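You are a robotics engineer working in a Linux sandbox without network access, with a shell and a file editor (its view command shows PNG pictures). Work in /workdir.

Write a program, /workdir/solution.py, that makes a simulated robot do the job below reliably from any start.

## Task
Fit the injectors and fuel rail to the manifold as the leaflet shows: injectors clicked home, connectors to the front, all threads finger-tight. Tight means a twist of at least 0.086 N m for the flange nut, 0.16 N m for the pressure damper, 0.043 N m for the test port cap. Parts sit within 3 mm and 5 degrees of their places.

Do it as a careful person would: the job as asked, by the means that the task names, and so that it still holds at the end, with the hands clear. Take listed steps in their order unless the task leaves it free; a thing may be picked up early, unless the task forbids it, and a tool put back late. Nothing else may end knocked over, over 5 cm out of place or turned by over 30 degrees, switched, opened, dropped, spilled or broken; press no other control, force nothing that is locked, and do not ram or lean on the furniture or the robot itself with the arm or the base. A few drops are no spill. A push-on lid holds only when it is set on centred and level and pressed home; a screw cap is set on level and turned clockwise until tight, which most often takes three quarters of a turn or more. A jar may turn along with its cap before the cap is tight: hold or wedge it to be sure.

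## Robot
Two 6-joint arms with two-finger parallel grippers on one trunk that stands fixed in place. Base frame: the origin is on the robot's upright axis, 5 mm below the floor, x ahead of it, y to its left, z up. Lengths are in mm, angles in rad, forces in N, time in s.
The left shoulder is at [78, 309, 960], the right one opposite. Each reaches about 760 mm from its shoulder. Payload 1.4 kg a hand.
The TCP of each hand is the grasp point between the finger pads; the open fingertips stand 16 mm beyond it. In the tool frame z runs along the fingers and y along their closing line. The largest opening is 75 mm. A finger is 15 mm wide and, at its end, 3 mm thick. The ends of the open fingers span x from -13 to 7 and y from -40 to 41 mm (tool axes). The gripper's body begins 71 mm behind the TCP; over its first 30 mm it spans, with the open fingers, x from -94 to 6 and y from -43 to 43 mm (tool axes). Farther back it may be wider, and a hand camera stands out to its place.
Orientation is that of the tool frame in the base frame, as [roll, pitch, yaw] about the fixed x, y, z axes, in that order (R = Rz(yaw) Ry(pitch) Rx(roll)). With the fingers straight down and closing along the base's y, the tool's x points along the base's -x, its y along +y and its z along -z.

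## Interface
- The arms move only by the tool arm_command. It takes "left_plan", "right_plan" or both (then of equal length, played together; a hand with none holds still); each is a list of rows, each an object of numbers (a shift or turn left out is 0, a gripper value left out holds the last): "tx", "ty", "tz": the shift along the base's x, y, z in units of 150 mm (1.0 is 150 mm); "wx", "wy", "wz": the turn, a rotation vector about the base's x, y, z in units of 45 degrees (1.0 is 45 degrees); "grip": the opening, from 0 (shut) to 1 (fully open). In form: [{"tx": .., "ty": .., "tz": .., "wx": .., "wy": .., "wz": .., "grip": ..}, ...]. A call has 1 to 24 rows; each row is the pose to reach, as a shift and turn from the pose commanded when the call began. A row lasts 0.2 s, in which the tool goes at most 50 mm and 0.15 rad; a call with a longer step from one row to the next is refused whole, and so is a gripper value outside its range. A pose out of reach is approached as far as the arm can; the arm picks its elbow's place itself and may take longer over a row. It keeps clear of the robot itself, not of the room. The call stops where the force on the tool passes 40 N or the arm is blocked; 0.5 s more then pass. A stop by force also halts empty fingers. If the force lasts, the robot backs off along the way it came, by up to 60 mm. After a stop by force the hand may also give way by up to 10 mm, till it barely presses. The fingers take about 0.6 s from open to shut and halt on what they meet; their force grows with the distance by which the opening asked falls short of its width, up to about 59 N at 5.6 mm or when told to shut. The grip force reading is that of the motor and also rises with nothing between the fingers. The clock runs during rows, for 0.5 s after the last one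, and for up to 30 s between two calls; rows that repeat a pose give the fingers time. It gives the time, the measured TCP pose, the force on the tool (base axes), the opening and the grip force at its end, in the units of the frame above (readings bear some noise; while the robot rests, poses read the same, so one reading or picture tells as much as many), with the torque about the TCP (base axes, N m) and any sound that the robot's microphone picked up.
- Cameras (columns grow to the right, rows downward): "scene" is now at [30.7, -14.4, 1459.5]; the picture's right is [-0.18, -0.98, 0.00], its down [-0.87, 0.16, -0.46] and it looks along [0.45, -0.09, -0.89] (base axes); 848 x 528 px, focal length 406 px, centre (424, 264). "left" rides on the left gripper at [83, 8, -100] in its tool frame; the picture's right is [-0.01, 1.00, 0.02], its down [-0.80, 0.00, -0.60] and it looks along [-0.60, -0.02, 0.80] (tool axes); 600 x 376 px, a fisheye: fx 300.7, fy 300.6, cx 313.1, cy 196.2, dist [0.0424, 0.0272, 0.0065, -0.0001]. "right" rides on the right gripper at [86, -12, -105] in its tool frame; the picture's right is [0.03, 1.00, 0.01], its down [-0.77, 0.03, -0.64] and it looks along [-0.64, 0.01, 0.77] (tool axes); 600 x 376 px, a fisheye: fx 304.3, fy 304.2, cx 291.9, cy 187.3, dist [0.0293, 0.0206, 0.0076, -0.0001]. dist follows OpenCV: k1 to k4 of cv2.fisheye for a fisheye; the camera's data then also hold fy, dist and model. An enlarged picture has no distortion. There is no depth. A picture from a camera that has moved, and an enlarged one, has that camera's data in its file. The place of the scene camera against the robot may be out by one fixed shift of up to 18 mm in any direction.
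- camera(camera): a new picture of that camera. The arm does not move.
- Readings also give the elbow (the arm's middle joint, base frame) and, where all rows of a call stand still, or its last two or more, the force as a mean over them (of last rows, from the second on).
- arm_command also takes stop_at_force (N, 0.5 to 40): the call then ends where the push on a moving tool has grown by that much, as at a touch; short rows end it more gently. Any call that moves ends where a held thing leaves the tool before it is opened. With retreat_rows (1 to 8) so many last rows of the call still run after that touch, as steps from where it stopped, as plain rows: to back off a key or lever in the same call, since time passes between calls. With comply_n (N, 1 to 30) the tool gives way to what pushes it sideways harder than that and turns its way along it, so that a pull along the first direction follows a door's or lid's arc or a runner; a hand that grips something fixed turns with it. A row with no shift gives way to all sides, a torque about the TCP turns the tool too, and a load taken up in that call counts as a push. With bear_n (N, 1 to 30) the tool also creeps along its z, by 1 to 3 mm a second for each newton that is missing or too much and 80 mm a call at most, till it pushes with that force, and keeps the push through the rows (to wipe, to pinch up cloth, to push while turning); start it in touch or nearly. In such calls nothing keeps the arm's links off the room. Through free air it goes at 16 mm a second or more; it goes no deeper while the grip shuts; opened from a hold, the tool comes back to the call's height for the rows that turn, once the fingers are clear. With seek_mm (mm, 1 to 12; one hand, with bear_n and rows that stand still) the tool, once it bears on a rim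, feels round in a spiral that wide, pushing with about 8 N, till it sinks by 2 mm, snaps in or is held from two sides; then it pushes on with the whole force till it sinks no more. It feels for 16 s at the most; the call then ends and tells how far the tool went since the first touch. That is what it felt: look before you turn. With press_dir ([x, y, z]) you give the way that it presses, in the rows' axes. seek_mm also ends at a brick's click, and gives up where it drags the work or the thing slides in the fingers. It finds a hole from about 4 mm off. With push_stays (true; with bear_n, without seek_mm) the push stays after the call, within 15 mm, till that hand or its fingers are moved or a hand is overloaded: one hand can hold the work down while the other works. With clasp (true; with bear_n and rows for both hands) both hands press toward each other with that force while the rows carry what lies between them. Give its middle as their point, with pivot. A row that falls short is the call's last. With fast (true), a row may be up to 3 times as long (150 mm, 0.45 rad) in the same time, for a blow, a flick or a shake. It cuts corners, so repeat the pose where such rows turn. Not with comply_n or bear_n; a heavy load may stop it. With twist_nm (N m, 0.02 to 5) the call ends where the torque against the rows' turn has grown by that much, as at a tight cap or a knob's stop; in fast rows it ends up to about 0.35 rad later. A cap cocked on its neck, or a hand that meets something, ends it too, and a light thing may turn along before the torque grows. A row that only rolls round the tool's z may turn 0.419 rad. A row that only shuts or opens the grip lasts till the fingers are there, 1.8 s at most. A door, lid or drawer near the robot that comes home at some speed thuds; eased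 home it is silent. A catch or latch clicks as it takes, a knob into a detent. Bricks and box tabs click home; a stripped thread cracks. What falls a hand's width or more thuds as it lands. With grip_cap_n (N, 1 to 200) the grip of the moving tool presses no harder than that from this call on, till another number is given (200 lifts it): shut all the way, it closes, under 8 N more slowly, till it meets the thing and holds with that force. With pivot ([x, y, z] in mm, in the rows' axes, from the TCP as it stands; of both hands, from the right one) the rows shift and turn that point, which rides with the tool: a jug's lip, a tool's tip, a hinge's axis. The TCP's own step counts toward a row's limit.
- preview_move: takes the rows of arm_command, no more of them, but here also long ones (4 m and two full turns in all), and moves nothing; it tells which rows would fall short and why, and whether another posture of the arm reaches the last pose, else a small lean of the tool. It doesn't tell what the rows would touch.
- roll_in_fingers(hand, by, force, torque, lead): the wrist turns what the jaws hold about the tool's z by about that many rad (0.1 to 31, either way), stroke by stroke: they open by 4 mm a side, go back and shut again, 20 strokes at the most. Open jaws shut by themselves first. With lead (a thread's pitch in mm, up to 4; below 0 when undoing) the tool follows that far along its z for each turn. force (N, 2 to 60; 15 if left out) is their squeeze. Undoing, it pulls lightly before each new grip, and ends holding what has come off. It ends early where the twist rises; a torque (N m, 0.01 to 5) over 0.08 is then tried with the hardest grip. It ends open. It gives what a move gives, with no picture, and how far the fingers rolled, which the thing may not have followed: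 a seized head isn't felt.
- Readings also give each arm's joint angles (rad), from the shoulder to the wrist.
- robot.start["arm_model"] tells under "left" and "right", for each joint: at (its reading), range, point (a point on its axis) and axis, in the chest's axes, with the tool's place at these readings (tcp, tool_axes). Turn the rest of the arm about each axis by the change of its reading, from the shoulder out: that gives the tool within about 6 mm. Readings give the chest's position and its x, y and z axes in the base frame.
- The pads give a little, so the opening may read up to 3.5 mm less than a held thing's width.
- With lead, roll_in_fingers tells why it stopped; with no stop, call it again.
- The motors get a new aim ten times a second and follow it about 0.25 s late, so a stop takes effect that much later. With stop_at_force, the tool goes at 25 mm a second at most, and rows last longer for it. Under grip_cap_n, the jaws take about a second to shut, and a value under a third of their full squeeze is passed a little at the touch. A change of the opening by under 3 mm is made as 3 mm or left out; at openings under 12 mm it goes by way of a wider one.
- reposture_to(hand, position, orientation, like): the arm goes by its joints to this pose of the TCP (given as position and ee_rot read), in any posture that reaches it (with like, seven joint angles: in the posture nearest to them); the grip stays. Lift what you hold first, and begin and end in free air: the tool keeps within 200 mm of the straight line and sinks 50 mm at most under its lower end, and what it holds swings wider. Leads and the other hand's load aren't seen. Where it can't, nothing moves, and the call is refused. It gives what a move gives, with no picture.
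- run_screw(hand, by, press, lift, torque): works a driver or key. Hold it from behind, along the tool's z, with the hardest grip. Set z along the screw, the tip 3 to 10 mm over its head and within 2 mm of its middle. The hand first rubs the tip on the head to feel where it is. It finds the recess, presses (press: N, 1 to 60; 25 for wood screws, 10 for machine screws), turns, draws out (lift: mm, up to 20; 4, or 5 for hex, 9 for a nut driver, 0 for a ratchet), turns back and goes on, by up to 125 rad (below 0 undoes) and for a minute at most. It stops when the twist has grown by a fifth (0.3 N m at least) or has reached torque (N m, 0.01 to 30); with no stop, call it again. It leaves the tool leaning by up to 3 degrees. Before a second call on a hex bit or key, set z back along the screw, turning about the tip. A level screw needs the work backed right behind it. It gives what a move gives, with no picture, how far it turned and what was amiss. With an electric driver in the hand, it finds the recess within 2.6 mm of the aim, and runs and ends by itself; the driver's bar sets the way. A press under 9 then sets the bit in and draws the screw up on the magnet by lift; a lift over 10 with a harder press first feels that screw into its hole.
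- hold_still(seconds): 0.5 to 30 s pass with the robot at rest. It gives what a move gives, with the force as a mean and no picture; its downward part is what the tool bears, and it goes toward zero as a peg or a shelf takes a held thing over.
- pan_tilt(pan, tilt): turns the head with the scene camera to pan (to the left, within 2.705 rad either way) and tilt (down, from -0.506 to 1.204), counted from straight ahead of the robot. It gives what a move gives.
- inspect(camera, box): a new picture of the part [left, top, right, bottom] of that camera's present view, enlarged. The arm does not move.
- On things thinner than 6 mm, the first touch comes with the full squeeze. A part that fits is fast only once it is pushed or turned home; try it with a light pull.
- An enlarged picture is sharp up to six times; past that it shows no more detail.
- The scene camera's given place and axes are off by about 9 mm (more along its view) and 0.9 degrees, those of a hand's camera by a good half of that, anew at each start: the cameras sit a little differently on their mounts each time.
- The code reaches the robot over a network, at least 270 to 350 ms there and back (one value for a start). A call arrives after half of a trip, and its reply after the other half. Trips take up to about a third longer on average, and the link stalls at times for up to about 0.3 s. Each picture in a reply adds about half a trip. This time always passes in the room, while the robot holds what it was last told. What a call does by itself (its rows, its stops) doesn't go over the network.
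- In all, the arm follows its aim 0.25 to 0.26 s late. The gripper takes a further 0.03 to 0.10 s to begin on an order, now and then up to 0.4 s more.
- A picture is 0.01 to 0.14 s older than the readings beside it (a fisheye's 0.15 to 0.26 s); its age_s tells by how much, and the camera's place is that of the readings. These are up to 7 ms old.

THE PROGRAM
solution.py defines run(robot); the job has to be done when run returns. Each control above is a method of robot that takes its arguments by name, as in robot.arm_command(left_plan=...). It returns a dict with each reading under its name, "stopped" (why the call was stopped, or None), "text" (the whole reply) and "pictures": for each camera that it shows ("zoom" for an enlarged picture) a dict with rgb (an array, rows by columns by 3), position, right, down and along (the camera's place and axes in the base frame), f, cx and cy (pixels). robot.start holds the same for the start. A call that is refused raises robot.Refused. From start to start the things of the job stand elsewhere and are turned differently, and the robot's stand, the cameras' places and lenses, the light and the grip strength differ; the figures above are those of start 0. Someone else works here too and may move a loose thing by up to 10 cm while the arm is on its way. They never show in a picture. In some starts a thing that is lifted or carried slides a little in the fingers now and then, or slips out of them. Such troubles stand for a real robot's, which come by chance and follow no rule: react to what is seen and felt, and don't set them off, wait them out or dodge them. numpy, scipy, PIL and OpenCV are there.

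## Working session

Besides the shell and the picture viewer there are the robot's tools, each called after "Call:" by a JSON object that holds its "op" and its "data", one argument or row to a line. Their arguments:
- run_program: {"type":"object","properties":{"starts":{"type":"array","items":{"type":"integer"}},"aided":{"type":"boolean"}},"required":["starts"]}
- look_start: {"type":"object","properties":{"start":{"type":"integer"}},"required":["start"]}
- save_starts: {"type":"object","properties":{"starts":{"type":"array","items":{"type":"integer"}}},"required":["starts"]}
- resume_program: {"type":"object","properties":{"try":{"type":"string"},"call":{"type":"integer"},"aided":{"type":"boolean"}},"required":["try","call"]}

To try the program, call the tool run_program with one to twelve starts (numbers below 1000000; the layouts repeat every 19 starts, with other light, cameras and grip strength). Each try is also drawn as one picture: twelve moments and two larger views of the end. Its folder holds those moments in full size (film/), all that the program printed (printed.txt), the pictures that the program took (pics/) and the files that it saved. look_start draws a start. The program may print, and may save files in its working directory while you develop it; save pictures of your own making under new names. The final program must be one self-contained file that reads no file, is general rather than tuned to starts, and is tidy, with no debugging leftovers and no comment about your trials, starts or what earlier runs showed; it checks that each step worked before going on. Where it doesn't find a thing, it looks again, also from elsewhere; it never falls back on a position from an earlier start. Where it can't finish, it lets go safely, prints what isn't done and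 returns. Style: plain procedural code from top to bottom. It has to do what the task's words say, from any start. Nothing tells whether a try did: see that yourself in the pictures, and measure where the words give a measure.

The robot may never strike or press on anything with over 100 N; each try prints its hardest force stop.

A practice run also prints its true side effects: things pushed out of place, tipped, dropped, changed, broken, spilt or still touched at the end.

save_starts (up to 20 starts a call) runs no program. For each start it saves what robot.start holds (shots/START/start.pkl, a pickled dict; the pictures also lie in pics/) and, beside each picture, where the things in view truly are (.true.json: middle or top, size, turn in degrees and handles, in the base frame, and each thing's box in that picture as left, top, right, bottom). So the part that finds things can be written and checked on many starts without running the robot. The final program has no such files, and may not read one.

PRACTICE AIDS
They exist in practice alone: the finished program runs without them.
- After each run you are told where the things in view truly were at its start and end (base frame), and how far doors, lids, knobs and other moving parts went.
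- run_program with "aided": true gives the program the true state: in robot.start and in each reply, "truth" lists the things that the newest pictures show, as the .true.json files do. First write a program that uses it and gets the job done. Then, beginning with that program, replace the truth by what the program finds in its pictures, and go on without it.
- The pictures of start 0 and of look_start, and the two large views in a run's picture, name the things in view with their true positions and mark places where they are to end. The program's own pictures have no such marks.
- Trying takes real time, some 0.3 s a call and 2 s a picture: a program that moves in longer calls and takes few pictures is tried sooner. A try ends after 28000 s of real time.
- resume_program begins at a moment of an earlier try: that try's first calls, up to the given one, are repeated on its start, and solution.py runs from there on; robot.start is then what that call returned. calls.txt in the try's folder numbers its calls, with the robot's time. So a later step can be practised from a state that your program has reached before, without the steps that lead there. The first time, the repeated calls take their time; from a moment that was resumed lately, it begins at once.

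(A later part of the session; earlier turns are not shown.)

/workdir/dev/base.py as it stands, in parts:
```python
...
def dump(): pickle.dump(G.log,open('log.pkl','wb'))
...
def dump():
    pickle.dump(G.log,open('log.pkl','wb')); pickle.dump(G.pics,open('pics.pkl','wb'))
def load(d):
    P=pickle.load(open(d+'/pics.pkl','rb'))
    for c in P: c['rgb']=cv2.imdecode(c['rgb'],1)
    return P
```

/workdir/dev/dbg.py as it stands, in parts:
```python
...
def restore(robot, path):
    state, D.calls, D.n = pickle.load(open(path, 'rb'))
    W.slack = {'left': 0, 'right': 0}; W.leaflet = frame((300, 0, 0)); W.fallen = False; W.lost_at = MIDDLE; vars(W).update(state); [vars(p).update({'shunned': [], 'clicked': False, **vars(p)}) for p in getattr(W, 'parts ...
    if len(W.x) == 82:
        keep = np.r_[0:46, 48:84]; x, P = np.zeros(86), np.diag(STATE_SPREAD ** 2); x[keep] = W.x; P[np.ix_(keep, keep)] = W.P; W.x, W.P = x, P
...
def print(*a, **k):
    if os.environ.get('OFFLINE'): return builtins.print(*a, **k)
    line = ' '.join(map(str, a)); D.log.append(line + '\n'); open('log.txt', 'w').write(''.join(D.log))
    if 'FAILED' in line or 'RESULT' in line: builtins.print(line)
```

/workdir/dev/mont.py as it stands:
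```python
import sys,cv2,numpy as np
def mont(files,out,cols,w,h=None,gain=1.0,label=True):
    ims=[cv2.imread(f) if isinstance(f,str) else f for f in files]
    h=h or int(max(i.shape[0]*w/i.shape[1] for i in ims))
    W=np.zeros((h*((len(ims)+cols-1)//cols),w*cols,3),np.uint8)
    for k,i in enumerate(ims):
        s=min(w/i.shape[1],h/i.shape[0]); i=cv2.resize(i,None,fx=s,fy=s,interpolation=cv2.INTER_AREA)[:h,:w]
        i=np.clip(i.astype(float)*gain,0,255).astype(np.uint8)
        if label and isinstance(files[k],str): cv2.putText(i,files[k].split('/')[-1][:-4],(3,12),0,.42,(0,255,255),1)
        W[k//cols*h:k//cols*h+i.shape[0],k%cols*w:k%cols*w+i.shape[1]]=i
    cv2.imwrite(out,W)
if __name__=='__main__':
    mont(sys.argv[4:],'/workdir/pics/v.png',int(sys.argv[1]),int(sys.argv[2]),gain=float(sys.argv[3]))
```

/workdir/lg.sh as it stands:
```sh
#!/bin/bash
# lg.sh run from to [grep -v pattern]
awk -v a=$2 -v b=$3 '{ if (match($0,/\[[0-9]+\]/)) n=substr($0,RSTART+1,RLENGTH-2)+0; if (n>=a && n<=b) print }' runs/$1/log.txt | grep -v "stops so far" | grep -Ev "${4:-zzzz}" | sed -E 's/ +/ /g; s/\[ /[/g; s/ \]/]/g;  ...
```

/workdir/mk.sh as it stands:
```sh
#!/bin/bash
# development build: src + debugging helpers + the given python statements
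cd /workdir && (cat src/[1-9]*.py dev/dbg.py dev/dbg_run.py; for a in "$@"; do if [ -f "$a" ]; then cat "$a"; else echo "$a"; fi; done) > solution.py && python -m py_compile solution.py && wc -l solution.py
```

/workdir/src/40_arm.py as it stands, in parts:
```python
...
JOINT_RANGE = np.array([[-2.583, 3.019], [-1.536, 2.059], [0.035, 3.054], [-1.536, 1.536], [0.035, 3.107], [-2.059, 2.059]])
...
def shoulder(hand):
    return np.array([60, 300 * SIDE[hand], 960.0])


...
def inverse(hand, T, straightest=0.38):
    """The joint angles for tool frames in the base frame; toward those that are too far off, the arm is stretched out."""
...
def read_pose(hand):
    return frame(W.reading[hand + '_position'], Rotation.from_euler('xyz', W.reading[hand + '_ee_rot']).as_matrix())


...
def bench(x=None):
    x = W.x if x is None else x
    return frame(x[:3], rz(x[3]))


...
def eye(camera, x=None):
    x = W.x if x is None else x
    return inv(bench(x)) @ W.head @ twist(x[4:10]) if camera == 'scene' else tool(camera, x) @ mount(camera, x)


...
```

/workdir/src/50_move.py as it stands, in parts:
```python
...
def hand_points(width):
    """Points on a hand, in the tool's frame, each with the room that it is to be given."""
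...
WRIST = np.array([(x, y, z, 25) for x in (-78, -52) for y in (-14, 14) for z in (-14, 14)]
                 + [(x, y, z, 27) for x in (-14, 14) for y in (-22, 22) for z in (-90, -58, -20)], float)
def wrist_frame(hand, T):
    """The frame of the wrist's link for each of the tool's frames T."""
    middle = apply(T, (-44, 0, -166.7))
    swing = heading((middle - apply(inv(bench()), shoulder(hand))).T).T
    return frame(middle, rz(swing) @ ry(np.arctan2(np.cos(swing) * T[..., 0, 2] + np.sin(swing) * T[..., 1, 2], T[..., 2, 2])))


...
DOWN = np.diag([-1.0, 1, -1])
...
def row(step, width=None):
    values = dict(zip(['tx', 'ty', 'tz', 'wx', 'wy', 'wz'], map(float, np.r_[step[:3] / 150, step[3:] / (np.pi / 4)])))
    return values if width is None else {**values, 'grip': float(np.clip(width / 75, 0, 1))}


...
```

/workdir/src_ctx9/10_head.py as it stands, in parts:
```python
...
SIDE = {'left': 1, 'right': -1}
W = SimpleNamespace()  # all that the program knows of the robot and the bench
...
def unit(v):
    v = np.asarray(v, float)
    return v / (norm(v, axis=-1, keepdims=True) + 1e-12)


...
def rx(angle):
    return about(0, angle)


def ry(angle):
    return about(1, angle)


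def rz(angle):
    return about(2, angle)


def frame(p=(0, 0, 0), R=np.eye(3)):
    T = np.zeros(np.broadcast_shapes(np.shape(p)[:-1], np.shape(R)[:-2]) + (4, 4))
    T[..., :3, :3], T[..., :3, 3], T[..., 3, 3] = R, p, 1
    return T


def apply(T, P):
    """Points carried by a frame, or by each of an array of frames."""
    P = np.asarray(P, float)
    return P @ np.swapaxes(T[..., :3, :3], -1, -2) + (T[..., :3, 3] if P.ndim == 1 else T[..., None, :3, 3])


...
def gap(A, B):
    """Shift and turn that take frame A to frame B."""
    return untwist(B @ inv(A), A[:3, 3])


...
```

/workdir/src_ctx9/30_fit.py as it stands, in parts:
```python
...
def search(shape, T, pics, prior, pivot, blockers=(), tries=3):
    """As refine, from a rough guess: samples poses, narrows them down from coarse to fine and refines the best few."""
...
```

```bash
cd /workdir; cat src/20_shapes*; cat dev/lib.py
```

```text
# ---------------------------------------------------------------- shapes: edges to be seen, and convex solids that hide them

def hull(points):
    points = np.reshape(points, (-1, 3))
    planes = ConvexHull(points, qhull_options='QJ').equations
    planes = planes[np.unique(np.round(planes[:, :3], 2) + 0.0, axis=0, return_index=True)[1]]
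    middle = (points.min(0) + points.max(0)) / 2
    return planes, middle, norm(points - middle, axis=1).max()


def loft(rings, seen=True):
    """The shape through a stack of rings. An edge is its two ends and the normals of its two faces."""
    rings = np.array(rings, float)
    r = np.concatenate([rings[:1] * 0 + rings[0].mean(0), rings, rings[:1] * 0 + rings[-1].mean(0)])
    after = np.roll(r, -1, 1)
    face = unit(np.cross(after[1:] - r[:-1], r[1:] - after[:-1]))
    around = np.stack([r[1:-1], after[1:-1], face[:-1], face[1:]], 2)
    along = np.stack([r[1:-2], r[2:-1], np.roll(face, 1, 1)[1:-1], face[1:-1]], 2)
    edges = np.concatenate([around.reshape(-1, 4, 3), along.reshape(-1, 4, 3)])
    few = rings[:, ::max(1, rings.shape[1] // 12)]
    solids = [hull(few[k:k + 2]) for k in range(len(rings) - 1) if norm(rings[k + 1].mean(0) - rings[k].mean(0)) > 1.2]
    return {'edges': edges if seen else edges[:0], 'solids': solids}


def lathe(profile, x=0, y=0, n=36, turn=0):
    """An upright round or n-sided shape, from pairs of radius and height."""
    a = turn + np.arange(n) * 2 * np.pi / n
    return loft([np.c_[x + r * np.cos(a), y + r * np.sin(a), z + 0 * a] for r, z in profile])


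def slab(x0, x1, y0, y1, levels, corner=0.0, seen=True):
    """A box with round corners, from pairs of inset and height."""
    centres = [(x1 - corner, y1 - corner), (x0 + corner, y1 - corner), (x0 + corner, y0 + corner), (x1 - corner, y0 + corner)]
    steps = np.linspace(0, 1, 6) if corner else [0.5]
    rings = []
    for inset, z in levels:
        r = corner - inset if corner else -inset * 2 ** 0.5
        rings.append([(x + r * np.cos((k + s) * np.pi / 2), y + r * np.sin((k + s) * np.pi / 2), z)
                      for k, (x, y) in enumerate(centres) for s in steps])
    return loft(rings, seen)


def join(*shapes):
    return {'edges': np.concatenate([s['edges'] for s in shapes]), 'solids': sum([s['solids'] for s in shapes], [])}


def moved(shape, T):
    edges = shape['edges'] @ T[:3, :3].T
    edges[:, :2] += T[:3, 3]
    back = inv(T)
    return {'edges': edges, 'solids': [(planes @ back, apply(T, middle), size) for planes, middle, size in shape['solids']]}


BOSSES = [132, 44, -44, -132]
BOSS_TOP, BOSS_FLOOR = 51.1, 47.4
STUDS = [(38, 88), (38, -88)]
POST_TOP, STUD_TOP = 103.4, 142.8
BOLTS = [(x, y, 7.3) for x in (-18.1, 97.4) for y in (-183, 183)] + [(-2.2, y, 18.1) for y in (-88, 0, 88)]
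RACK_HOLES = [(x, 245) for x in (-50, -4, 42, 88)]
RACK_BOLTS = np.array([(-79, 245), (116, 245)])
RAIL_STAND = (-106.2, -10, 5)
INJECTOR_HOME, RAIL_HOME = 40.3, 99.6
# The parts and their places, in the leaflet's order.
JOB = ([('seal', frame((0, y, BOSS_FLOOR))) for y in BOSSES]
       + [('injector', frame((0, y, INJECTOR_HOME), rz(np.pi))) for y in BOSSES]
       + [('spacer', frame((x, y, POST_TOP))) for x, y in STUDS]
       + [('rail', frame((0, 0, RAIL_HOME)))]
       + [('nut', frame((x, y, 134.6))) for x, y in STUDS]
       + [('cap', frame((0, 130, 137.9))), ('damper', frame((0, -136, 137.9)))])


def manifold_shape():
    parts = [slab(-30.3, 109, -195.1, 195.1, [(0, 0), (0, 6.8), (0.5, 7.3)], 8.3),
             slab(-18, 58, -172, 172, [(0, 7.3), (0, 16.5), (1.6, 18.1)], 14.2),
             slab(92, 102.2, -161.3, 161.3, [(0, 23.5), (0, 69.7), (3, 72.8)]),
             slab(-71.3, 108.7, 226.7, 263.2, [(0, 0), (0.2, 23.5)], 5.3),
             slab(-126.5, -85.5, -92.9, 74.1, [(0, 0), (0, 1.8)])]
    a = np.arange(12) * np.pi / 6
    for y in BOSSES:
        parts.append(lathe([(15, 18.1), (15, 50.7), (14.6, BOSS_TOP), (12.2, BOSS_TOP), (11.1, 50.2)], 0, y))
        parts.append(moved(lathe([(15.6, 0), (15.6, 0.3)]), frame((102.2, y, 47.5), ry(np.pi / 2))))
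        r = 30 - 18 * np.cos(a)
        runner = [np.c_[57 - r * np.cos(t), y + 18 * np.sin(a), 18 + r * np.sin(t)] for t in np.linspace(0, np.pi / 2, 4)]
        parts.append(loft(runner + [runner[-1] + [35, 0, 0]], seen=False))
    for x, y, z in BOLTS:
        parts += [lathe([(7.4, z), (7.4, z + 1.3)], x, y, 24), lathe([(6.1, z + 1.3), (6.1, z + 5.2), (5.4, z + 6)], x, y, 6, np.pi / 2)]
    for x, y in STUDS:
        parts += [lathe([(14, 18.1), (10.6, 28.4), (9.9, POST_TOP)], x, y), lathe([(3.9, POST_TOP), (3.9, 141.8), (2.8, STUD_TOP)], x, y, 24)]
    return join(*parts)


def rail_shape():
    """Its origin is in the middle of the row of cups, at their lower rims."""
    def section(y, a, b, c):
        return [(x, y, 24.5 + z) for x, z in [(a, b - c), (a, c - b), (a - c, -b), (c - a, -b), (-a, c - b), (-a, b - c), (c - a, b), (a - c, b)]]
    parts = [loft([section(-158.1, 8, 7, 1.5), section(-155.1, 11, 10, 3), section(155.1, 11, 10, 3), section(158.1, 8, 7, 1.5)])]
    parts += [lathe([(10.9, 0), (10.9, 12.8)], 0, y) for y in BOSSES]
    a = np.linspace(-1.43, 1.43, 13)
    for x, y in STUDS:
        tab = [(11, y - 13.9)] + list(zip(x + 12 * np.cos(a), y + 12 * np.sin(a))) + [(11, y + 13.9)]
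        hole = lathe([(4.6, 33.2), (4.6, 33.7)], x, y, 24)
        parts += [loft([[(*p, z) for p in tab] for z in (28.9, 33.7)]), {'edges': hole['edges'][24:48], 'solids': []}]
    parts += [lathe([(9.55, 34.5), (9.55, 37.9)], 0, -136), lathe([(6.85, 37.9), (6.85, 45), (5.5, 46.3)], 0, -136),
              lathe([(6.4, 34.5), (6.4, 37.1)], 0, 130, 6), lathe([(3.9, 37.1), (3.9, 44.6), (2.9, 45.5)], 0, 130, 24)]
    inlet = join(lathe([(8, 158.1), (8, 164.4)], n=6), lathe([(4, 164.4), (4, 188.4)], n=24))
    return join(*parts, moved(inlet, frame((0, 0, 24.5), rx(-np.pi / 2))))


def finger_shape(opening):
    """Both fingers, in the tool's frame."""
    sections = [(-55, 3.2, 24.2, -80), (-30, 1.8, 13.9, -45.5), (-12.4, 0.7, 6.6, -29.7), (4, 0, 3.8, -16.2), (16, 0, 1.7, -4.7)]
    return join(*[loft([[(x, s * (opening / 2 + y), z) for x, y in [(7, inner), (7, outer), (back, (inner + outer) / 2), (back, inner)][::s]]
                        for z, inner, outer, back in sections]) for s in (-1, 1)])


MANIFOLD = manifold_shape()
LEAFLET = moved(slab(0, 297, -210, 210, [(0, -4), (0, 0)]), frame(UP * 4, ry(-np.pi / 3)))
STAND = slab(-124, -88, -90, 71, [(0, 0), (0, 25)])['solids']
# An injector has its origin at the tip of its nozzle, and its connector points along x.
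PLUG_FRAME = frame((0, 0, 35.9), ry(-0.484))
PLUG = moved(join(slab(8, 17.5, -7.9, 7.9, [(0, -4.1), (0, 4.1)]), slab(17.5, 27.6, -7.3, 7.3, [(0, -4.85), (0, 4.85)])), PLUG_FRAME)
PALM = hull([[x, y, z] for x in (9, -94) for y in (-80, 80) for z in (-53, -110)])
SHAPES = {
    'seal': lathe([(10.45, 0), (10.95, 0.5), (10.95, 11.25), (10.25, 11.95), (6.1, 11.95), (5.2, 11.05)]),
    'spacer': lathe([(9, 0), (9.4, 0.4), (9.4, 24.4), (8.7, 25.1), (5.5, 25.1), (4.5, 24.1)]),
    'cap': lathe([(7.35, 0), (7.35, 15), (6.65, 15.75)]),
    'nut': join(lathe([(8.55, 0), (8.55, 2.15)]), lathe([(7.4, 2.15), (7.4, 9.7), (6.6, 10.5)], n=6), lathe([(4.6, 10.4), (4.6, 10.5)], n=24)),
    'damper': join(lathe([(11.9, 0), (11.9, 13.2)], n=6),
                   lathe([(18, 13.2), (18, 19.8), (19.6, 19.8), (19.6, 23.3), (17.6, 23.8), (17.6, 33.3), (14.1, 37.4)])),
    'injector': join(PLUG, lathe([(3.9, 0), (4.9, 1.5), (4.9, 18.5), (10.4, 18.5), (10.4, 31.7), (10.6, 31.7), (10.6, 50.7), (9, 52.2), (6.25, 52.2),
                                  (6.25, 64.6), (7, 64.6), (7, 67.3), (6.25, 67.3), (6.25, 70.7), (5.1, 72.4), (3, 72.4), (2.9, 72.2)])),
    'rail': rail_shape()}
FITTINGS = {**SHAPES['rail'], 'edges': np.array([edge for edge in SHAPES['rail']['edges'] if norm(edge[0] - edge[1]) < 100])}
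SIZES = {'seal': (11, 12), 'spacer': (9.4, 25.1), 'cap': (7.4, 15.8), 'nut': (8.7, 10.7), 'damper': (19.6, 37.4),
         'injector': (10.6, 72.4), 'rail': (11, 46.3)}  # radius and height
LOW = ('seal', 'nut', 'cap')


import os; os.environ["OFFLINE"]="1"
import glob,json
for f in sorted(glob.glob('/workdir/src/[1-8]*.py'))+['/workdir/dev/dbg.py']: exec(compile(open(f).read(),f,'exec'))
import sys; sys.path.insert(0,'/workdir/dev')
from mont import mont
def loadpic(path):
    c=json.load(open(path[:-4]+'.json')); c['rgb']=cv2.imread(path)[:,:,::-1].copy(); c['T']=stated_pose(c); return c
def drawn(pic,shape,solids=(),gain=1.4,spacing=5,im=None,col=(0,255,0)):
    if im is None: im=np.ascontiguousarray(np.clip(pic['rgb'][:,:,::-1]*float(gain),0,255).astype(np.uint8))
    P=outline(shape,pic,solids,spacing)[0]
    if len(P):
        for u,v in project(pic,P): im[int(round(v)),int(round(u))]=col
    return im
def survey_data(n):
    restore(SimpleNamespace(start=None),f'/workdir/data/cal{n}.pkl')
    d=pickle.load(open(f'/workdir/data/survey{n}.pkl','rb'))
    for p in d['pics']: p['rgb']=cv2.imdecode(p.pop('jpg'),1)
    return d
def pics_of(run):
    """call number -> picture path"""
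    fs=sorted([f for f in glob.glob(f'/workdir/runs/{run}/pics/*.png') if not os.path.basename(f).startswith('000_')],key=lambda f:int(os.path.basename(f).split('_')[0]))
    cs=[int(l.split()[0]) for l in open(f'/workdir/runs/{run}/calls.txt') if l.split()[3] in ('camera','inspect','pan_tilt')]
    return dict(zip(cs,fs))
def fat(p): p=dict(p); p['rgb']=cv2.imdecode(p.pop('jpg'),1); return p
def drop_data(run,n):
    restore(SimpleNamespace(start=None),f'/workdir/runs/{run}/ck_d{n:02d}.pkl')
    d=pickle.load(open(f'/workdir/runs/{run}/drop{n:02d}.pkl','rb'))
    d['before'],d['after']=fat(d['before']),fat(d['after']); d['pics']=[(fat(p),own) for p,own in d['pics']]
    d['true']=[(apply(inv(D.M),t['centre']),t) for t in d['new'] if KINDS.get(t['name'])==d['kind']]
    return d
def drop_full(run,n):
    d=drop_data(run,n); ps=pics_of(run); ks=[k for k in sorted(ps) if k<=D.calls and ps[k].endswith('scene.png')]
    a,b=loadpic(ps[ks[-2]]),loadpic(ps[ks[-1]]); a['T']=b['T']=eye('scene'); W.before=a; d['full']=b
    return d
ALLDROPS=[(os.path.basename(os.path.dirname(f)),int(f[-6:-4])) for f in sorted(glob.glob('/workdir/runs/050_*/drop*.pkl'))]
def hand_pic(path,pivot=None,width=75):
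    hand='left' if 'left' in os.path.basename(path) else 'right'
    pic=loadpic(path); T=stated_pose(pic)@inv(W.mounts[hand])
    W.reading[hand+'_position'],W.reading[hand+'_ee_rot']=T[:3,3],Rotation.from_matrix(T[:3,:3]).as_euler('xyz')
    W.reading[hand+'_joint angles']=np.insert(inverse(hand,T),2,0); W.reading[hand+'_gripper_width']=width
    d=drift_of(hand); W.x[d]=0; W.P[d]=0; W.P[:,d]=0; W.P[d,d]=DRIFT**2
    if pivot is not None: learn(lambda x: eye(hand,x),MANIFOLD,pic,pivot,blockers(hand),0.38)
    pic['T']=eye(hand); return hand,pic
```

```bash
cd /workdir; ./lg.sh 053_start169 150 400 | tail -22; cat dev/dbg.py
```

```text
Trouble: no free way for the arm
[215] TROUBLE no free way for the arm ['fetch_early:1960', 'bring:1899', 'look_again:1589', 'travel:872', 'swing_to:854', 'route:847']
[215] PLAN damper [-81.8 -221.9 -0.2] -> [4.9 -239.9 0.] right cost 14.0 width 45 tilts 23 23 az -23 -83 SHIFT real 455
Trouble: no free way for the arm
[215] TROUBLE no free way for the arm ['fetch_early:1960', 'bring:1899', 'look_again:1589', 'travel:872', 'swing_to:854', 'route:847']
[215] PLAN damper [-81.8 -221.9 -0.2] -> [4.9 -240. 0.] right cost 14.0 width 45 tilts 23 23 az -23 -63 SHIFT real 463
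Trouble: no free way for the arm
[215] TROUBLE no free way for the arm ['fetch_early:1960', 'bring:1899', 'look_again:1589', 'travel:872', 'swing_to:854', 'route:847']
[215] PLAN damper [-81.8 -221.9 -0.2] -> [4.9 -239.9 0.] right cost 14.4 width 45 tilts 26 26 az -23 -83 SHIFT real 471
Trouble: no free way for the arm
[215] TROUBLE no free way for the arm ['fetch_early:1960', 'bring:1899', 'look_again:1589', 'travel:872', 'swing_to:854', 'route:847']
[215] PLAN damper [-81.8 -221.9 -0.2] -> [4.9 -240. 0.] right cost 14.1 width 45 tilts 24 24 az -23 -73 SHIFT real 479
Trouble: no free way for the arm
[215] TROUBLE no free way for the arm ['fetch_early:1960', 'bring:1899', 'look_again:1589', 'travel:872', 'swing_to:854', 'route:847']
Giving up: a step went wrong too often
Not fitted: injector, injector, injector, injector, spacer, spacer, rail, nut, nut, cap, damper
[216] END seal [0.1 -131.6 48.1] TRUE [0.5 -132.6] foot 48 yaw 106
[216] END seal [-0.1 44.6 48.2] TRUE [0. 44.4] foot 48 yaw 62
[216] END seal [-0.0 -44.2 48.1] TRUE [-0.1 -44.4] foot 48 yaw -30
[216] END seal [-0.0 131.4 48.5] TRUE [-0.0 131.9] foot 48 yaw 4
[216] CHECKPOINT end real 487
[216] RESULT home 4 real 487 cpu 64 robot 417.7 troubles 7
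# ---------------------------------------------------------------- development only
import pickle, time, os
np.set_printoptions(precision=2, suppress=True, linewidth=200)
D = SimpleNamespace(seen={}, n=0, calls=0, pics=[], t0=time.time())
VERBOSE, DEADLINE = False, 2700
def deg(x): return np.r_[x[:3], np.degrees(x[3:])]
def overlay(name, pic, shape, solids=()):
    im = np.ascontiguousarray(np.clip(pic['rgb'][:, :, ::-1] * 1.4, 0, 255).astype(np.uint8))
    P = outline(shape, pic, solids, 5)[0]
    if len(P):
        for u, v in project(pic, P): im[int(round(v)), int(round(u))] = (0, 255, 0)
    D.n += 1
    cv2.imwrite(f'o{D.n:03d}_{name}.jpg', im, [cv2.IMWRITE_JPEG_QUALITY, 92])
def truth_of(part, T=None):
    """nearest true thing of that kind, in my bench frame corrected by the true one"""
    if getattr(D, 'M', None) is None: return ''
    T = part.T if T is None else T
    ts = [(apply(inv(D.M), t['centre']), t) for t in getattr(D, 'truth', []) if KINDS.get(t['name']) == part.kind]
    if not ts: return ''
    p, t = min(ts, key=lambda e: norm(e[0] - middle_of(part, T)))
    return f"TRUE {p[:2]} foot {t['foot_top_z'][0] - D.M[2, 3]:.0f} yaw {wrap(t['yaw'] - heading(D.M[:3, 0]) / DEG, 360):.0f}"
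def DEBUG(what, fit, *a):
    if what == 'learn':
        if norm(fit.x) > 4.5 or not a[1] or VERBOSE: print(f'  [{D.calls}] learn q={fit.quality:.2f} n={fit.count} |x|={norm(fit.x):.1f}', deg(untwist(fit.T, a[0])), 'sd', np.sqrt(np.diag(fit.spread))[:3], '' if a[1] else 'REJECTED')
    elif what == 'locate':
        overlay('locate_' + a[0].kind, a[1], moved(SHAPES[a[0].kind], fit.T))
        print(f'  [{D.calls}] locate {a[0].kind} o{D.n} q={fit.quality:.2f} n={fit.count}', deg(gap(a[0].T, fit.T)), fit.T[:3, 3])
        if a[0].kind == 'rail':
            h = min(SIDE, key=lambda h: norm(eye(h)[:3, 3] - a[1]['T'][:3, 3]))
            f = refine(FITTINGS, fit.T, [a[1]], loose(0.5, 0.2), middle_of(a[0]), blockers(h, a[0]) + MANIFOLD['solids']); say(f'FITTINGS {f.quality:.2f} {f.count} whole {fit.quality:.2f}', fit.T[:3, 3])
    elif what == 'held':
        hand = [h for h in SIDE if W.held[h] is a[0]][0]
        overlay('held_' + a[0].kind, a[1], moved(a[2], fit.T))
        print(f'  [{D.calls}] held {a[0].kind} o{D.n} q={a[3][0].quality:.2f}/{a[3][1].quality:.2f} n={fit.count}', deg(gap(a[0].in_hand, inv(tool(hand)) @ fit.T)), 'w', opening(hand), 'SLID' if fit is a[3][1] else '')
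    elif what == 'identify':
        if fit.score > 0.3:
            if not os.environ.get('OFFLINE'): overlay('identify_' + fit.kind, a[0], moved(SHAPES[fit.kind], fit.T))
            print(f'  [{D.calls}] identify {fit.kind} o{D.n} score={fit.score:.2f} q={fit.quality:.2f} share={fit.share:.2f}', fit.T[:3, 3], 'axis', fit.T[:3, 2])
    elif what == 'glide':
        if norm(push(fit)) > 10: say('  glide force', push(fit), 'short', deg(gap(tool(fit), a[0])), 'q', joints(fit))
    elif what == 'feel': say('FEEL', round(a[0], 2), 'dF', round(a[1], 1), 'at', tool(fit)[:2, 3])
    elif what == 'tell': tell(fit, a[0])
    elif what == 'hover': say('hover err', deg(fit))
    elif what == 'check': say('CHECK', fit.kind, fit.T[:3, 3], 'tilt', np.degrees(fit.T[:2, 2]), 'yaw', round(np.degrees(heading(fit.T[:3, 0])), 1), truth_of(fit))
    elif what == 'carry':
        T0, T1 = fit.part.T @ fit.grip, fit.place @ fit.grip
        say('PLAN', fit.part.kind, fit.part.T[:3, 3], '->', fit.place[:3, 3], fit.hand, f'cost {fit.cost:.2f} width {fit.width} tilts {180 - lean_of(T0):.0f} {180 - lean_of(T1):.0f} az {heading(T0[:3, 1]) / DEG - 90:.0f} {heading(T1[:3, 1]) / DEG - 90:.0f}', 'NUDGE' if fit.nudged else 'final' if fit.final else 'SHIFT' if fit.pinch else 'RELAY', 'real', round(time.time() - D.t0))
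    elif what == 'trouble':
        import traceback; say('TROUBLE', fit, [f'{f.name}:{f.lineno}' for f in traceback.extract_tb(fit.__traceback__)][1:]); D.troubles.append(f'{D.calls}: {fit}')
D.troubles = []
def say(*a): print(f'[{D.calls}]', *a)
class Counting:
    def __init__(self, robot): self.robot, self.start, self.Refused = robot, robot.start, getattr(robot, 'Refused', KeyError)
    def __getattr__(self, name):
        def call(**k):
            D.calls += 1
            if time.time() - D.t0 > DEADLINE and name == 'arm_command': raise TimeoutError()
            r = getattr(self.robot, name)(**k)
            if 'truth' in r:
                D.truth = r['truth']
                for t in D.truth: D.seen[t['name'], tuple(np.round(t['centre']))] = t
            if r.get('stopped'): say('stopped:', r['stopped'])
            extra = [l for l in r['text'].split('\n') if 'out of reach' in l or not l.startswith(('time', 'left', 'right', 'chest', 'head', 'truth', 'pictures', 'stopped', 'stops so far'))]
            extra = [l for l in extra if l.strip()]
            if extra and name not in ('camera', 'inspect'): say('  text:', ' | '.join(extra)[:400])
            return r
        return call
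def checkpoint(name):
    state = {k: v for k, v in vars(W).items() if k != 'robot'}
    state['true_M'] = getattr(D, 'M', None); state['lenses'] = {c: {k: v for k, v in p.items() if isinstance(k, str) and k != 'tones'} for c, p in W.lenses.items()}
    pickle.dump((state, D.calls, D.n), open(f'ck_{name}.pkl', 'wb')); say('CHECKPOINT', name, 'real', round(time.time() - D.t0))
def restore(robot, path):
    state, D.calls, D.n = pickle.load(open(path, 'rb'))
    W.slack = {'left': 0, 'right': 0}; W.leaflet = frame((300, 0, 0)); W.fallen = False; W.lost_at = MIDDLE; vars(W).update(state); [vars(p).update({'shunned': [], 'clicked': False, **vars(p)}) for p in getattr(W, 'parts', [])]; W.robot = Counting(robot); D.M = state.get('true_M')
    if len(W.x) == 82:
        keep = np.r_[0:46, 48:84]; x, P = np.zeros(86), np.diag(STATE_SPREAD ** 2); x[keep] = W.x; P[np.ix_(keep, keep)] = W.P; W.x, W.P = x, P
def tell(hand, label=''):
    r = W.reading; T = tool(hand)
    say(label, 'pad', apply(T, PAD), 'F', bench()[:3, :3].T @ r[hand + '_ft_force'], 'tq', np.array(r[hand + '_ft_torque']), 'w', opening(hand), 'g', r[hand + '_grip_force'],
        *(['part', (T @ W.held[hand].in_hand)[:3, 3], 'axis', np.degrees((T @ W.held[hand].in_hand)[:2, 2])] if W.held[hand] else []))
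KINDS = {'injector seal': 'seal', 'rail spacer': 'spacer', 'flange nut': 'nut', 'test port cap': 'cap', 'pressure damper': 'damper', 'orange injector': 'injector', 'fuel rail': 'rail'}
def true_bench(truth):
    rail = [t for t in truth if t['name'] == 'fuel rail'][0]
    A = rz(np.radians(rail['yaw'] + 90)); O = np.array(rail['centre'], float); O[2] = rail['foot_top_z'][0] - 5
    return frame(O + A @ [86.6, -5.2, 0], A)
def true_parts(truth, M):
    parts = []
    for t in truth:
        if t['name'] in KINDS:
            kind = KINDS[t['name']]; p = apply(inv(M), t['centre']); yaw = np.radians(t['yaw']) - heading(M[:3, 0])
            T = frame((*p[:2], 0), rz(yaw + (np.pi / 6 if kind == 'nut' else 0)))
            if kind == 'rail': T = frame(RAIL_STAND)
            if kind == 'injector':
                R = rz(yaw - np.pi / 2); T = frame(np.r_[p[:2], 4.5] - R @ [8, 0, 0], R)
            parts.append(SimpleNamespace(kind=kind, T=T, in_hand=None, home=False))
    return parts
def begin_aided(robot):
    W.robot, W.reading = Counting(robot), robot.start
    W.lenses = robot.start['pictures']; W.head = stated_pose(W.lenses['scene'])
    W.mounts = {hand: inv(read_pose(hand)) @ stated_pose(W.lenses[hand]) for hand in SIDE}
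    W.held = {hand: None for hand in SIDE}; W.slack = {'left': 0, 'right': 0}
    M = D.M = true_bench(robot.start['truth'])
    W.x = np.r_[M[:3, 3], heading(M[:3, 0]), np.zeros(6), ARM_MEAN, ARM_MEAN]; W.P = np.diag(STATE_SPREAD ** 2)
    W.parts = true_parts(robot.start['truth'], M)
    for hand in SIDE: park(hand)
    learn(lambda x: eye('scene', x), MANIFOLD, snap('scene', np.array([10, 30, 30.]), 340), np.array([40, 0, 40.]), [])
    snap('scene')
    W.parts = true_parts(D.truth, M)
    for hand in SIDE: calibrate(hand)
    if VERBOSE: show_state(M)
def show_state(M=None):
    sd = np.sqrt(np.diag(W.P))
    say('bench', W.x[:3], np.degrees(W.x[3]), 'sd', sd[:3], *(['true', M[:3, 3], np.degrees(heading(M[:3, 0]))] if M is not None else []))
    for hand in SIDE:
        b = W.x[BLOCK[hand]][:36].reshape(6, 6)
        say(hand, 'off', np.degrees(b[0]), 'slope', np.degrees(b[1]), 'sag', np.degrees(b[2]) * 1000, 'mount', deg(b[4]), 'foot', deg(b[5]), 'stretch', W.x[BLOCK[hand]][36:])


D.log = []
import builtins
def print(*a, **k):
    if os.environ.get('OFFLINE'): return builtins.print(*a, **k)
    line = ' '.join(map(str, a)); D.log.append(line + '\n'); open('log.txt', 'w').write(''.join(D.log))
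    if 'FAILED' in line or 'RESULT' in line: builtins.print(line)
```

View /workdir/runs/053_start169/film/11_444s.png

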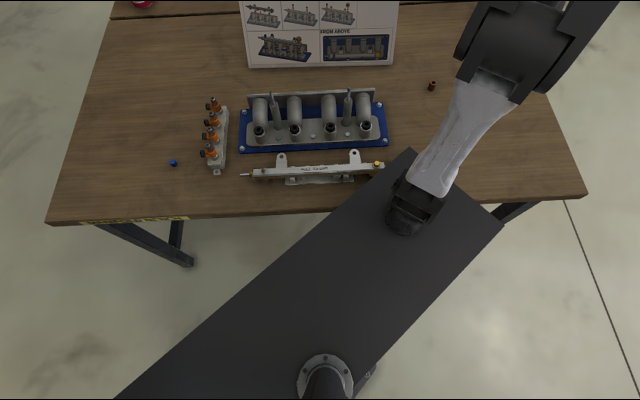

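```bash
cd /workdir; cat > dev/t1.py <<'E'
exec(open('/workdir/dev/lib.py').read())
restore(SimpleNamespace(start=None),'/workdir/runs/053_start169/ck_end.pkl')
T=bench()@eye('scene'); L=W.lenses['scene']; f=L['f']*640/848
print(T, bench())
for name,(u,v) in dict(corner=(410,147),back=(504,224),front_edge=(113,398),backedge=(340,398)).items():
    d=T[:3,:3]@[(u-320)/f,(v-200)/f,1]
    print(name,[ (T[:3,3]+d*(z-T[2,3])/d[2]).round() for z in (880,893,905)])
part=[p for p in W.parts if p.kind=='damper'][0]
print(apply(bench(),part.T[:3,3]))
for p in W.parts: print(p.kind, p.T[:3,3])
E
python dev/t1.py; grep -n "would meet" -r runs/*/log.txt | head -5 | cut -c1-420
```

```text
[[  -0.68   -0.67    0.3     9.42]
 [  -0.74    0.63   -0.25  -54.06]
 [  -0.02   -0.39   -0.92 1433.68]
 [   0.      0.      0.      1.  ]] [[   0.77    0.64    0.    370.47]
 [  -0.64    0.77    0.   -344.5 ]
 [   0.      0.      1.    745.25]
 [   0.      0.      0.      1.  ]]
corner [array([ 151., -422.,  880.]), array([ 147., -413.,  893.]), array([ 144., -406.,  905.])]
back [array([ -77., -421.,  880.]), array([ -75., -413.,  893.]), array([ -73., -405.,  905.])]
front_edge [array([164., 250., 880.]), array([161., 243., 893.]), array([157., 236., 905.])]
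backedge [array([-71.,  -7., 880.]), array([-69.,  -8., 893.]), array([-67.,  -9., 905.])]
[ 165.55 -462.71  744.99]
seal [   0.19 -131.68   48.13]
seal [-0.11 44.69 48.27]
seal [ -0.08 -44.29  48.18]
seal [ -0.07 131.48  48.51]
injector [-49.54 245.78   5.07]
injector [ -3.6  245.61   5.06]
injector [ 42.36 245.7    5.05]
injector [ 88.27 245.46   5.03]
spacer [ 134.71 -129.09   -0.07]
spacer [ 152.08 -335.18   -0.19]
rail [-106.03   -9.77    4.99]
nut [138.9  157.68  -0.06]
nut [ -62.12 -312.24    1.43]
cap [-50.64 355.11   0.21]
damper [ -81.83 -221.96   -0.26]
runs/043_start93/log.txt:1:[25]   text: left hand out of reach, approached as far as the arm can: row 6 (row 6: the arm would meet the other arm; short by 17.0 mm and 0.087 rad)
runs/050_start96/log.txt:1:[25]   text: left hand out of reach, approached as far as the arm can: row 15 (row 15: the arm would meet the other arm; short by 11.0 mm and 0.087 rad)
runs/053_start153/log.txt:3:[23]   text: left hand out of reach, approached as far as the arm can: row 8 (row 8: the arm would meet the other arm; short by 30.0 mm and 0.105 rad)
runs/053_start153/log.txt:4:[24]   text: left hand out of reach, approached as far as the arm can: row 1 (row 1: the arm would meet the other arm; short by 31.0 mm and 0.105 rad)
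runs/053_start153/log.txt:5:[25]   text: left hand out of reach, approached as far as the arm can: row 1 (row 1: the arm would meet the other arm; short by 32.0 mm and 0.105 rad)
```

```bash
cd /workdir; cat > dev/t2.py <<'E'
def run(robot):
    import re
    W.robot, W.reading = robot, robot.start
    rng=np.random.default_rng(1); out=[]
    for hand in SIDE:
        s=SIDE[hand]; here=read_pose(hand); n=0
        while n<150:
            p=rng.uniform((90,150,760),(300,560,900))*(1,s,1)
            R=rz(rng.uniform(-np.pi,np.pi))@rx(rng.uniform(-.4,.4))@ry(-rng.uniform(-.7,1.1))@DOWN
            T=frame(p,R); q=inverse(hand,T)
            if not np.all(np.minimum(q-JOINT_RANGE[:,0],JOINT_RANGE[:,1]-q)>[.1,.1,.45,.06,.3,.06]): continue
            way=unit((apply(T,(-44,0,-166.7))-shoulder(hand))*(1,1,0))
            P=apply(T,hand_points(75)[:,:3])
            c=(np.maximum(np.maximum(P[:,0]-150,abs(P[:,2]-880)-13),abs(P[:,1])-410)-hand_points(75)[:,3]).min()
            if not -60<c<25: continue
            Ts=[frame(way*d)@T for d in np.r_[130,np.arange(88,-1,-4)]]
            q1=inverse(hand,Ts[0])
            if not np.all(np.minimum(q1-JOINT_RANGE[:,0],JOINT_RANGE[:,1]-q1)>0.05): continue
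            n+=1
            try: t=robot.preview_move(**{hand+'_plan':[row(gap(here,X)) for X in Ts]})['text']
            except robot.Refused as e: t='REFUSED '+str(e)
            out.append((hand,np.array(Ts),t))
    pickle.dump(out,open('guard.pkl','wb'))
E
./mk.sh dev/t2.py
```

```text
2270 solution.py
```

Call:
{"op": "run_program", "data": {
  "starts": [17],
  "aided": true
}}

```text
start 17: the program ran to its end; ended at 108 s after 300 calls; force stops 0; side effects: none; picture: runs/054_start17/film.png
truly, at the start (base frame, mm): injector seal middle [703.0, -161.0, 750.0], turned 53.0 degrees; injector seal middle [120.0, -607.0, 750.0], turned -75.0 degrees; injector seal middle [272.0, -758.0, 750.0], turned -60.0 degrees; injector seal middle [431.0, -21.0, 750.0], turned 32.0 degrees; fuel rail middle [310.0, -279.0, 772.0], turned -129.0 degrees; rail spacer middle [280.0, -694.0, 756.0], turned 45.0 degrees; rail spacer middle [397.0, -525.0, 756.0], turned 51.0 degrees; orange injector middle [492.0, -108.0, 786.0], turned 161.0 degrees; orange injector middle [529.0, -138.0, 786.0], turned 149.0 degrees; orange injector middle [563.0, -166.0, 786.0], turned 167.0 degrees; orange injector middle [600.0, -195.0, 786.0], turned 153.0 degrees; flange nut middle [582.0, -303.0, 749.0], turned 27.0 degrees; flange nut middle [129.0, -542.0, 749.0], turned 112.0 degrees; pressure damper middle [169.0, -459.0, 763.0], turned 125.0 degrees; test port cap middle [559.0, -30.0, 752.0], turned 70.0 degrees
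truly, at the end (base frame, mm): injector seal middle [703.0, -161.0, 750.0], turned 53.0 degrees; injector seal middle [120.0, -607.0, 750.0], turned -75.0 degrees; injector seal middle [272.0, -758.0, 750.0], turned -60.0 degrees; injector seal middle [431.0, -21.0, 750.0], turned 32.0 degrees; fuel rail middle [310.0, -279.0, 772.0], turned -129.0 degrees; rail spacer middle [280.0, -694.0, 756.0], turned 45.0 degrees; rail spacer middle [397.0, -525.0, 756.0], turned 51.0 degrees; orange injector middle [492.0, -108.0, 786.0], turned 161.0 degrees; orange injector middle [529.0, -138.0, 786.0], turned 149.0 degrees; orange injector middle [563.0, -166.0, 786.0], turned 167.0 degrees; orange injector middle [600.0, -195.0, 786.0], turned 153.0 degrees; flange nut middle [582.0, -303.0, 749.0], turned 27.0 degrees; flange nut middle [129.0, -542.0, 749.0], turned 112.0 degrees; pressure damper middle [169.0, -459.0, 763.0], turned 125.0 degrees; test port cap middle [559.0, -30.0, 752.0], turned 70.0 degrees
```

```bash
cd /workdir; cat > dev/t3.py <<'E'
exec(open('/workdir/dev/lib.py').read())
import re
out=pickle.load(open('/workdir/runs/054_start17/guard.pkl','rb'))
for h,Ts,t in out[:4]: print(h,t[:500]); print()
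E
python dev/t3.py
```

```text
left left hand would fall short: row 24 (row 24: the arm would meet the robot's body; short by 6.0 mm and 0.0 rad; no clear posture reaches the last pose from here)

left every row is in reach

left every row is in reach

left left hand would fall short: row 18, 19, 20, 21, 22, 23, 24 (row 18: the arm would meet the robot's body; short by 6.0 mm and 0.0 rad; no clear posture reaches the last pose from here)
```

```bash
cd /workdir; cat > dev/t3.py <<'E'
exec(open('/workdir/dev/lib.py').read())
import re
out=pickle.load(open('/workdir/runs/054_start17/guard.pkl','rb'))
W.x=np.zeros(86)
def dist(h,T,zlo):
    pts=hand_points(75); P=np.r_[apply(T,pts[:,:3]),apply(wrist_frame(h,T),WRIST[:,:3])]; r=np.r_[pts[:,3],WRIST[:,3]]
    d=np.c_[P[:,0]-150,abs(P[:,1])-410,np.maximum(P[:,2]-893,zlo-P[:,2])]
    e=np.where(d.max(1)>0,norm(np.maximum(d,0),axis=1),d.max(1))-r
    k=e.argmin(); return e[k],P[k],np.r_[pts,WRIST][k]
rows=[];ok=[]
for h,Ts,t in out:
    m=re.search(r'\(row (\d+): the arm would meet the robot',t)
    if m and int(m[1])>2:
        T=Ts[int(m[1])-1]; rows.append((dist(h,T,0)[0],*dist(h,T,868)))
    elif 'every row' in t: ok.append((dist(h,Ts[-1],0)[0],*dist(h,Ts[-1],868)))
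print(len(rows),len(ok))
rows.sort(key=lambda r:-r[1])
for r in rows[:14]+rows[14::8]: print(round(r[0]),round(r[1]),r[2].round(),r[3].round())
print('ok')
ok.sort(key=lambda r:r[0])
for r in ok[:12]: print(round(r[0]),round(r[1]),r[2].round(),r[3].round())
E
python dev/t3.py
```

```text
115 139
-1 36 [ 178. -209.  837.] [  4.  60. -73.   6.]
14 35 [ 89. 447. 856.] [  7.  62. -58.   4.]
6 34 [186. 391. 854.] [  7. -62. -58.   4.]
18 33 [163. 439. 847.] [  4.  60. -73.   6.]
18 30 [162. 433. 843.] [-10. -60. -73.   6.]
6 30 [177. 376. 847.] [  7. -62. -66.   5.]
11 29 [ 175. -347.  851.] [  7. -44. -10.   1.]
18 29 [ 156. -437.  847.] [-23.  60. -73.   6.]
11 28 [ 179. -416.  856.] [  7.  38. -42.   3.]
12 28 [ 179. -308.  855.] [  7. -62. -58.   4.]
19 28 [ 177. -425.  855.] [-51. -60. -73.   6.]
-2 27 [ 165. -257.  936.] [  84.  -11. -122.   19.]
12 26 [179.  97. 863.] [  7. -56. -42.   3.]
11 26 [167. 416. 842.] [-51.  60. -73.   6.]
10 26 [ 173. -325.  856.] [ 7. 43. -3.  1.]
10 22 [ 173. -130.  861.] [  7.  50. -26.   2.]
18 18 [ 167. -425.  867.] [  7. -62. -58.   4.]
16 17 [ 154. -430.  863.] [-23. -62. -58.   4.]
14 14 [ 154. -426.  896.] [-27.  53. -34.   3.]
11 12 [ 162. -414.  866.] [  7. -42.   3.   0.]
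11 11 [ 157. -421.  894.] [ -1.  50. -26.   2.]
9 9 [ 163. -413.  891.] [-37.  59. -50.   4.]
5 7 [ 162. -213.  867.] [ -3.  62. -58.   4.]
2 2 [ 89. 412. 877.] [ 7. 38. 16.  0.]
-3 -3 [150. 216. 888.] [  7. -53. -34.   3.]
-8 -8 [ 123. -134.  904.] [  84.   11. -122.   19.]
-23 -13 [137. 242. 880.] [-27.  47. -18.   2.]
ok
-32 -13 [101. 121. 880.] [-19. -44. -10.   1.]
-30 -14 [ 68. 119. 880.] [-35. -47. -18.   2.]
-27 -13 [123. 212. 881.] [ -0. -43.  -3.   1.]
-27 -27 [ 97.  94. 885.] [  84.  -11. -122.   19.]
-26 -13 [132. 354. 881.] [-0. 38. -3.  1.]
-26 -26 [143. -89. 876.] [  84.  -11. -122.   19.]
-26 -12 [124. 210. 880.] [ 7. 38. -3.  1.]
-25 -13 [125. 127. 881.] [-1. 38.  3.  0.]
-25 -12 [133. 349. 881.] [-0. 38. -3.  1.]
-25 -25 [144.  78. 880.] [  84.   11. -122.   19.]
-24 -16 [110. -89. 879.] [-93.  38. -58.   4.]
-24 -13 [ 120. -396.  881.] [ -9. -42.   3.   0.]
```

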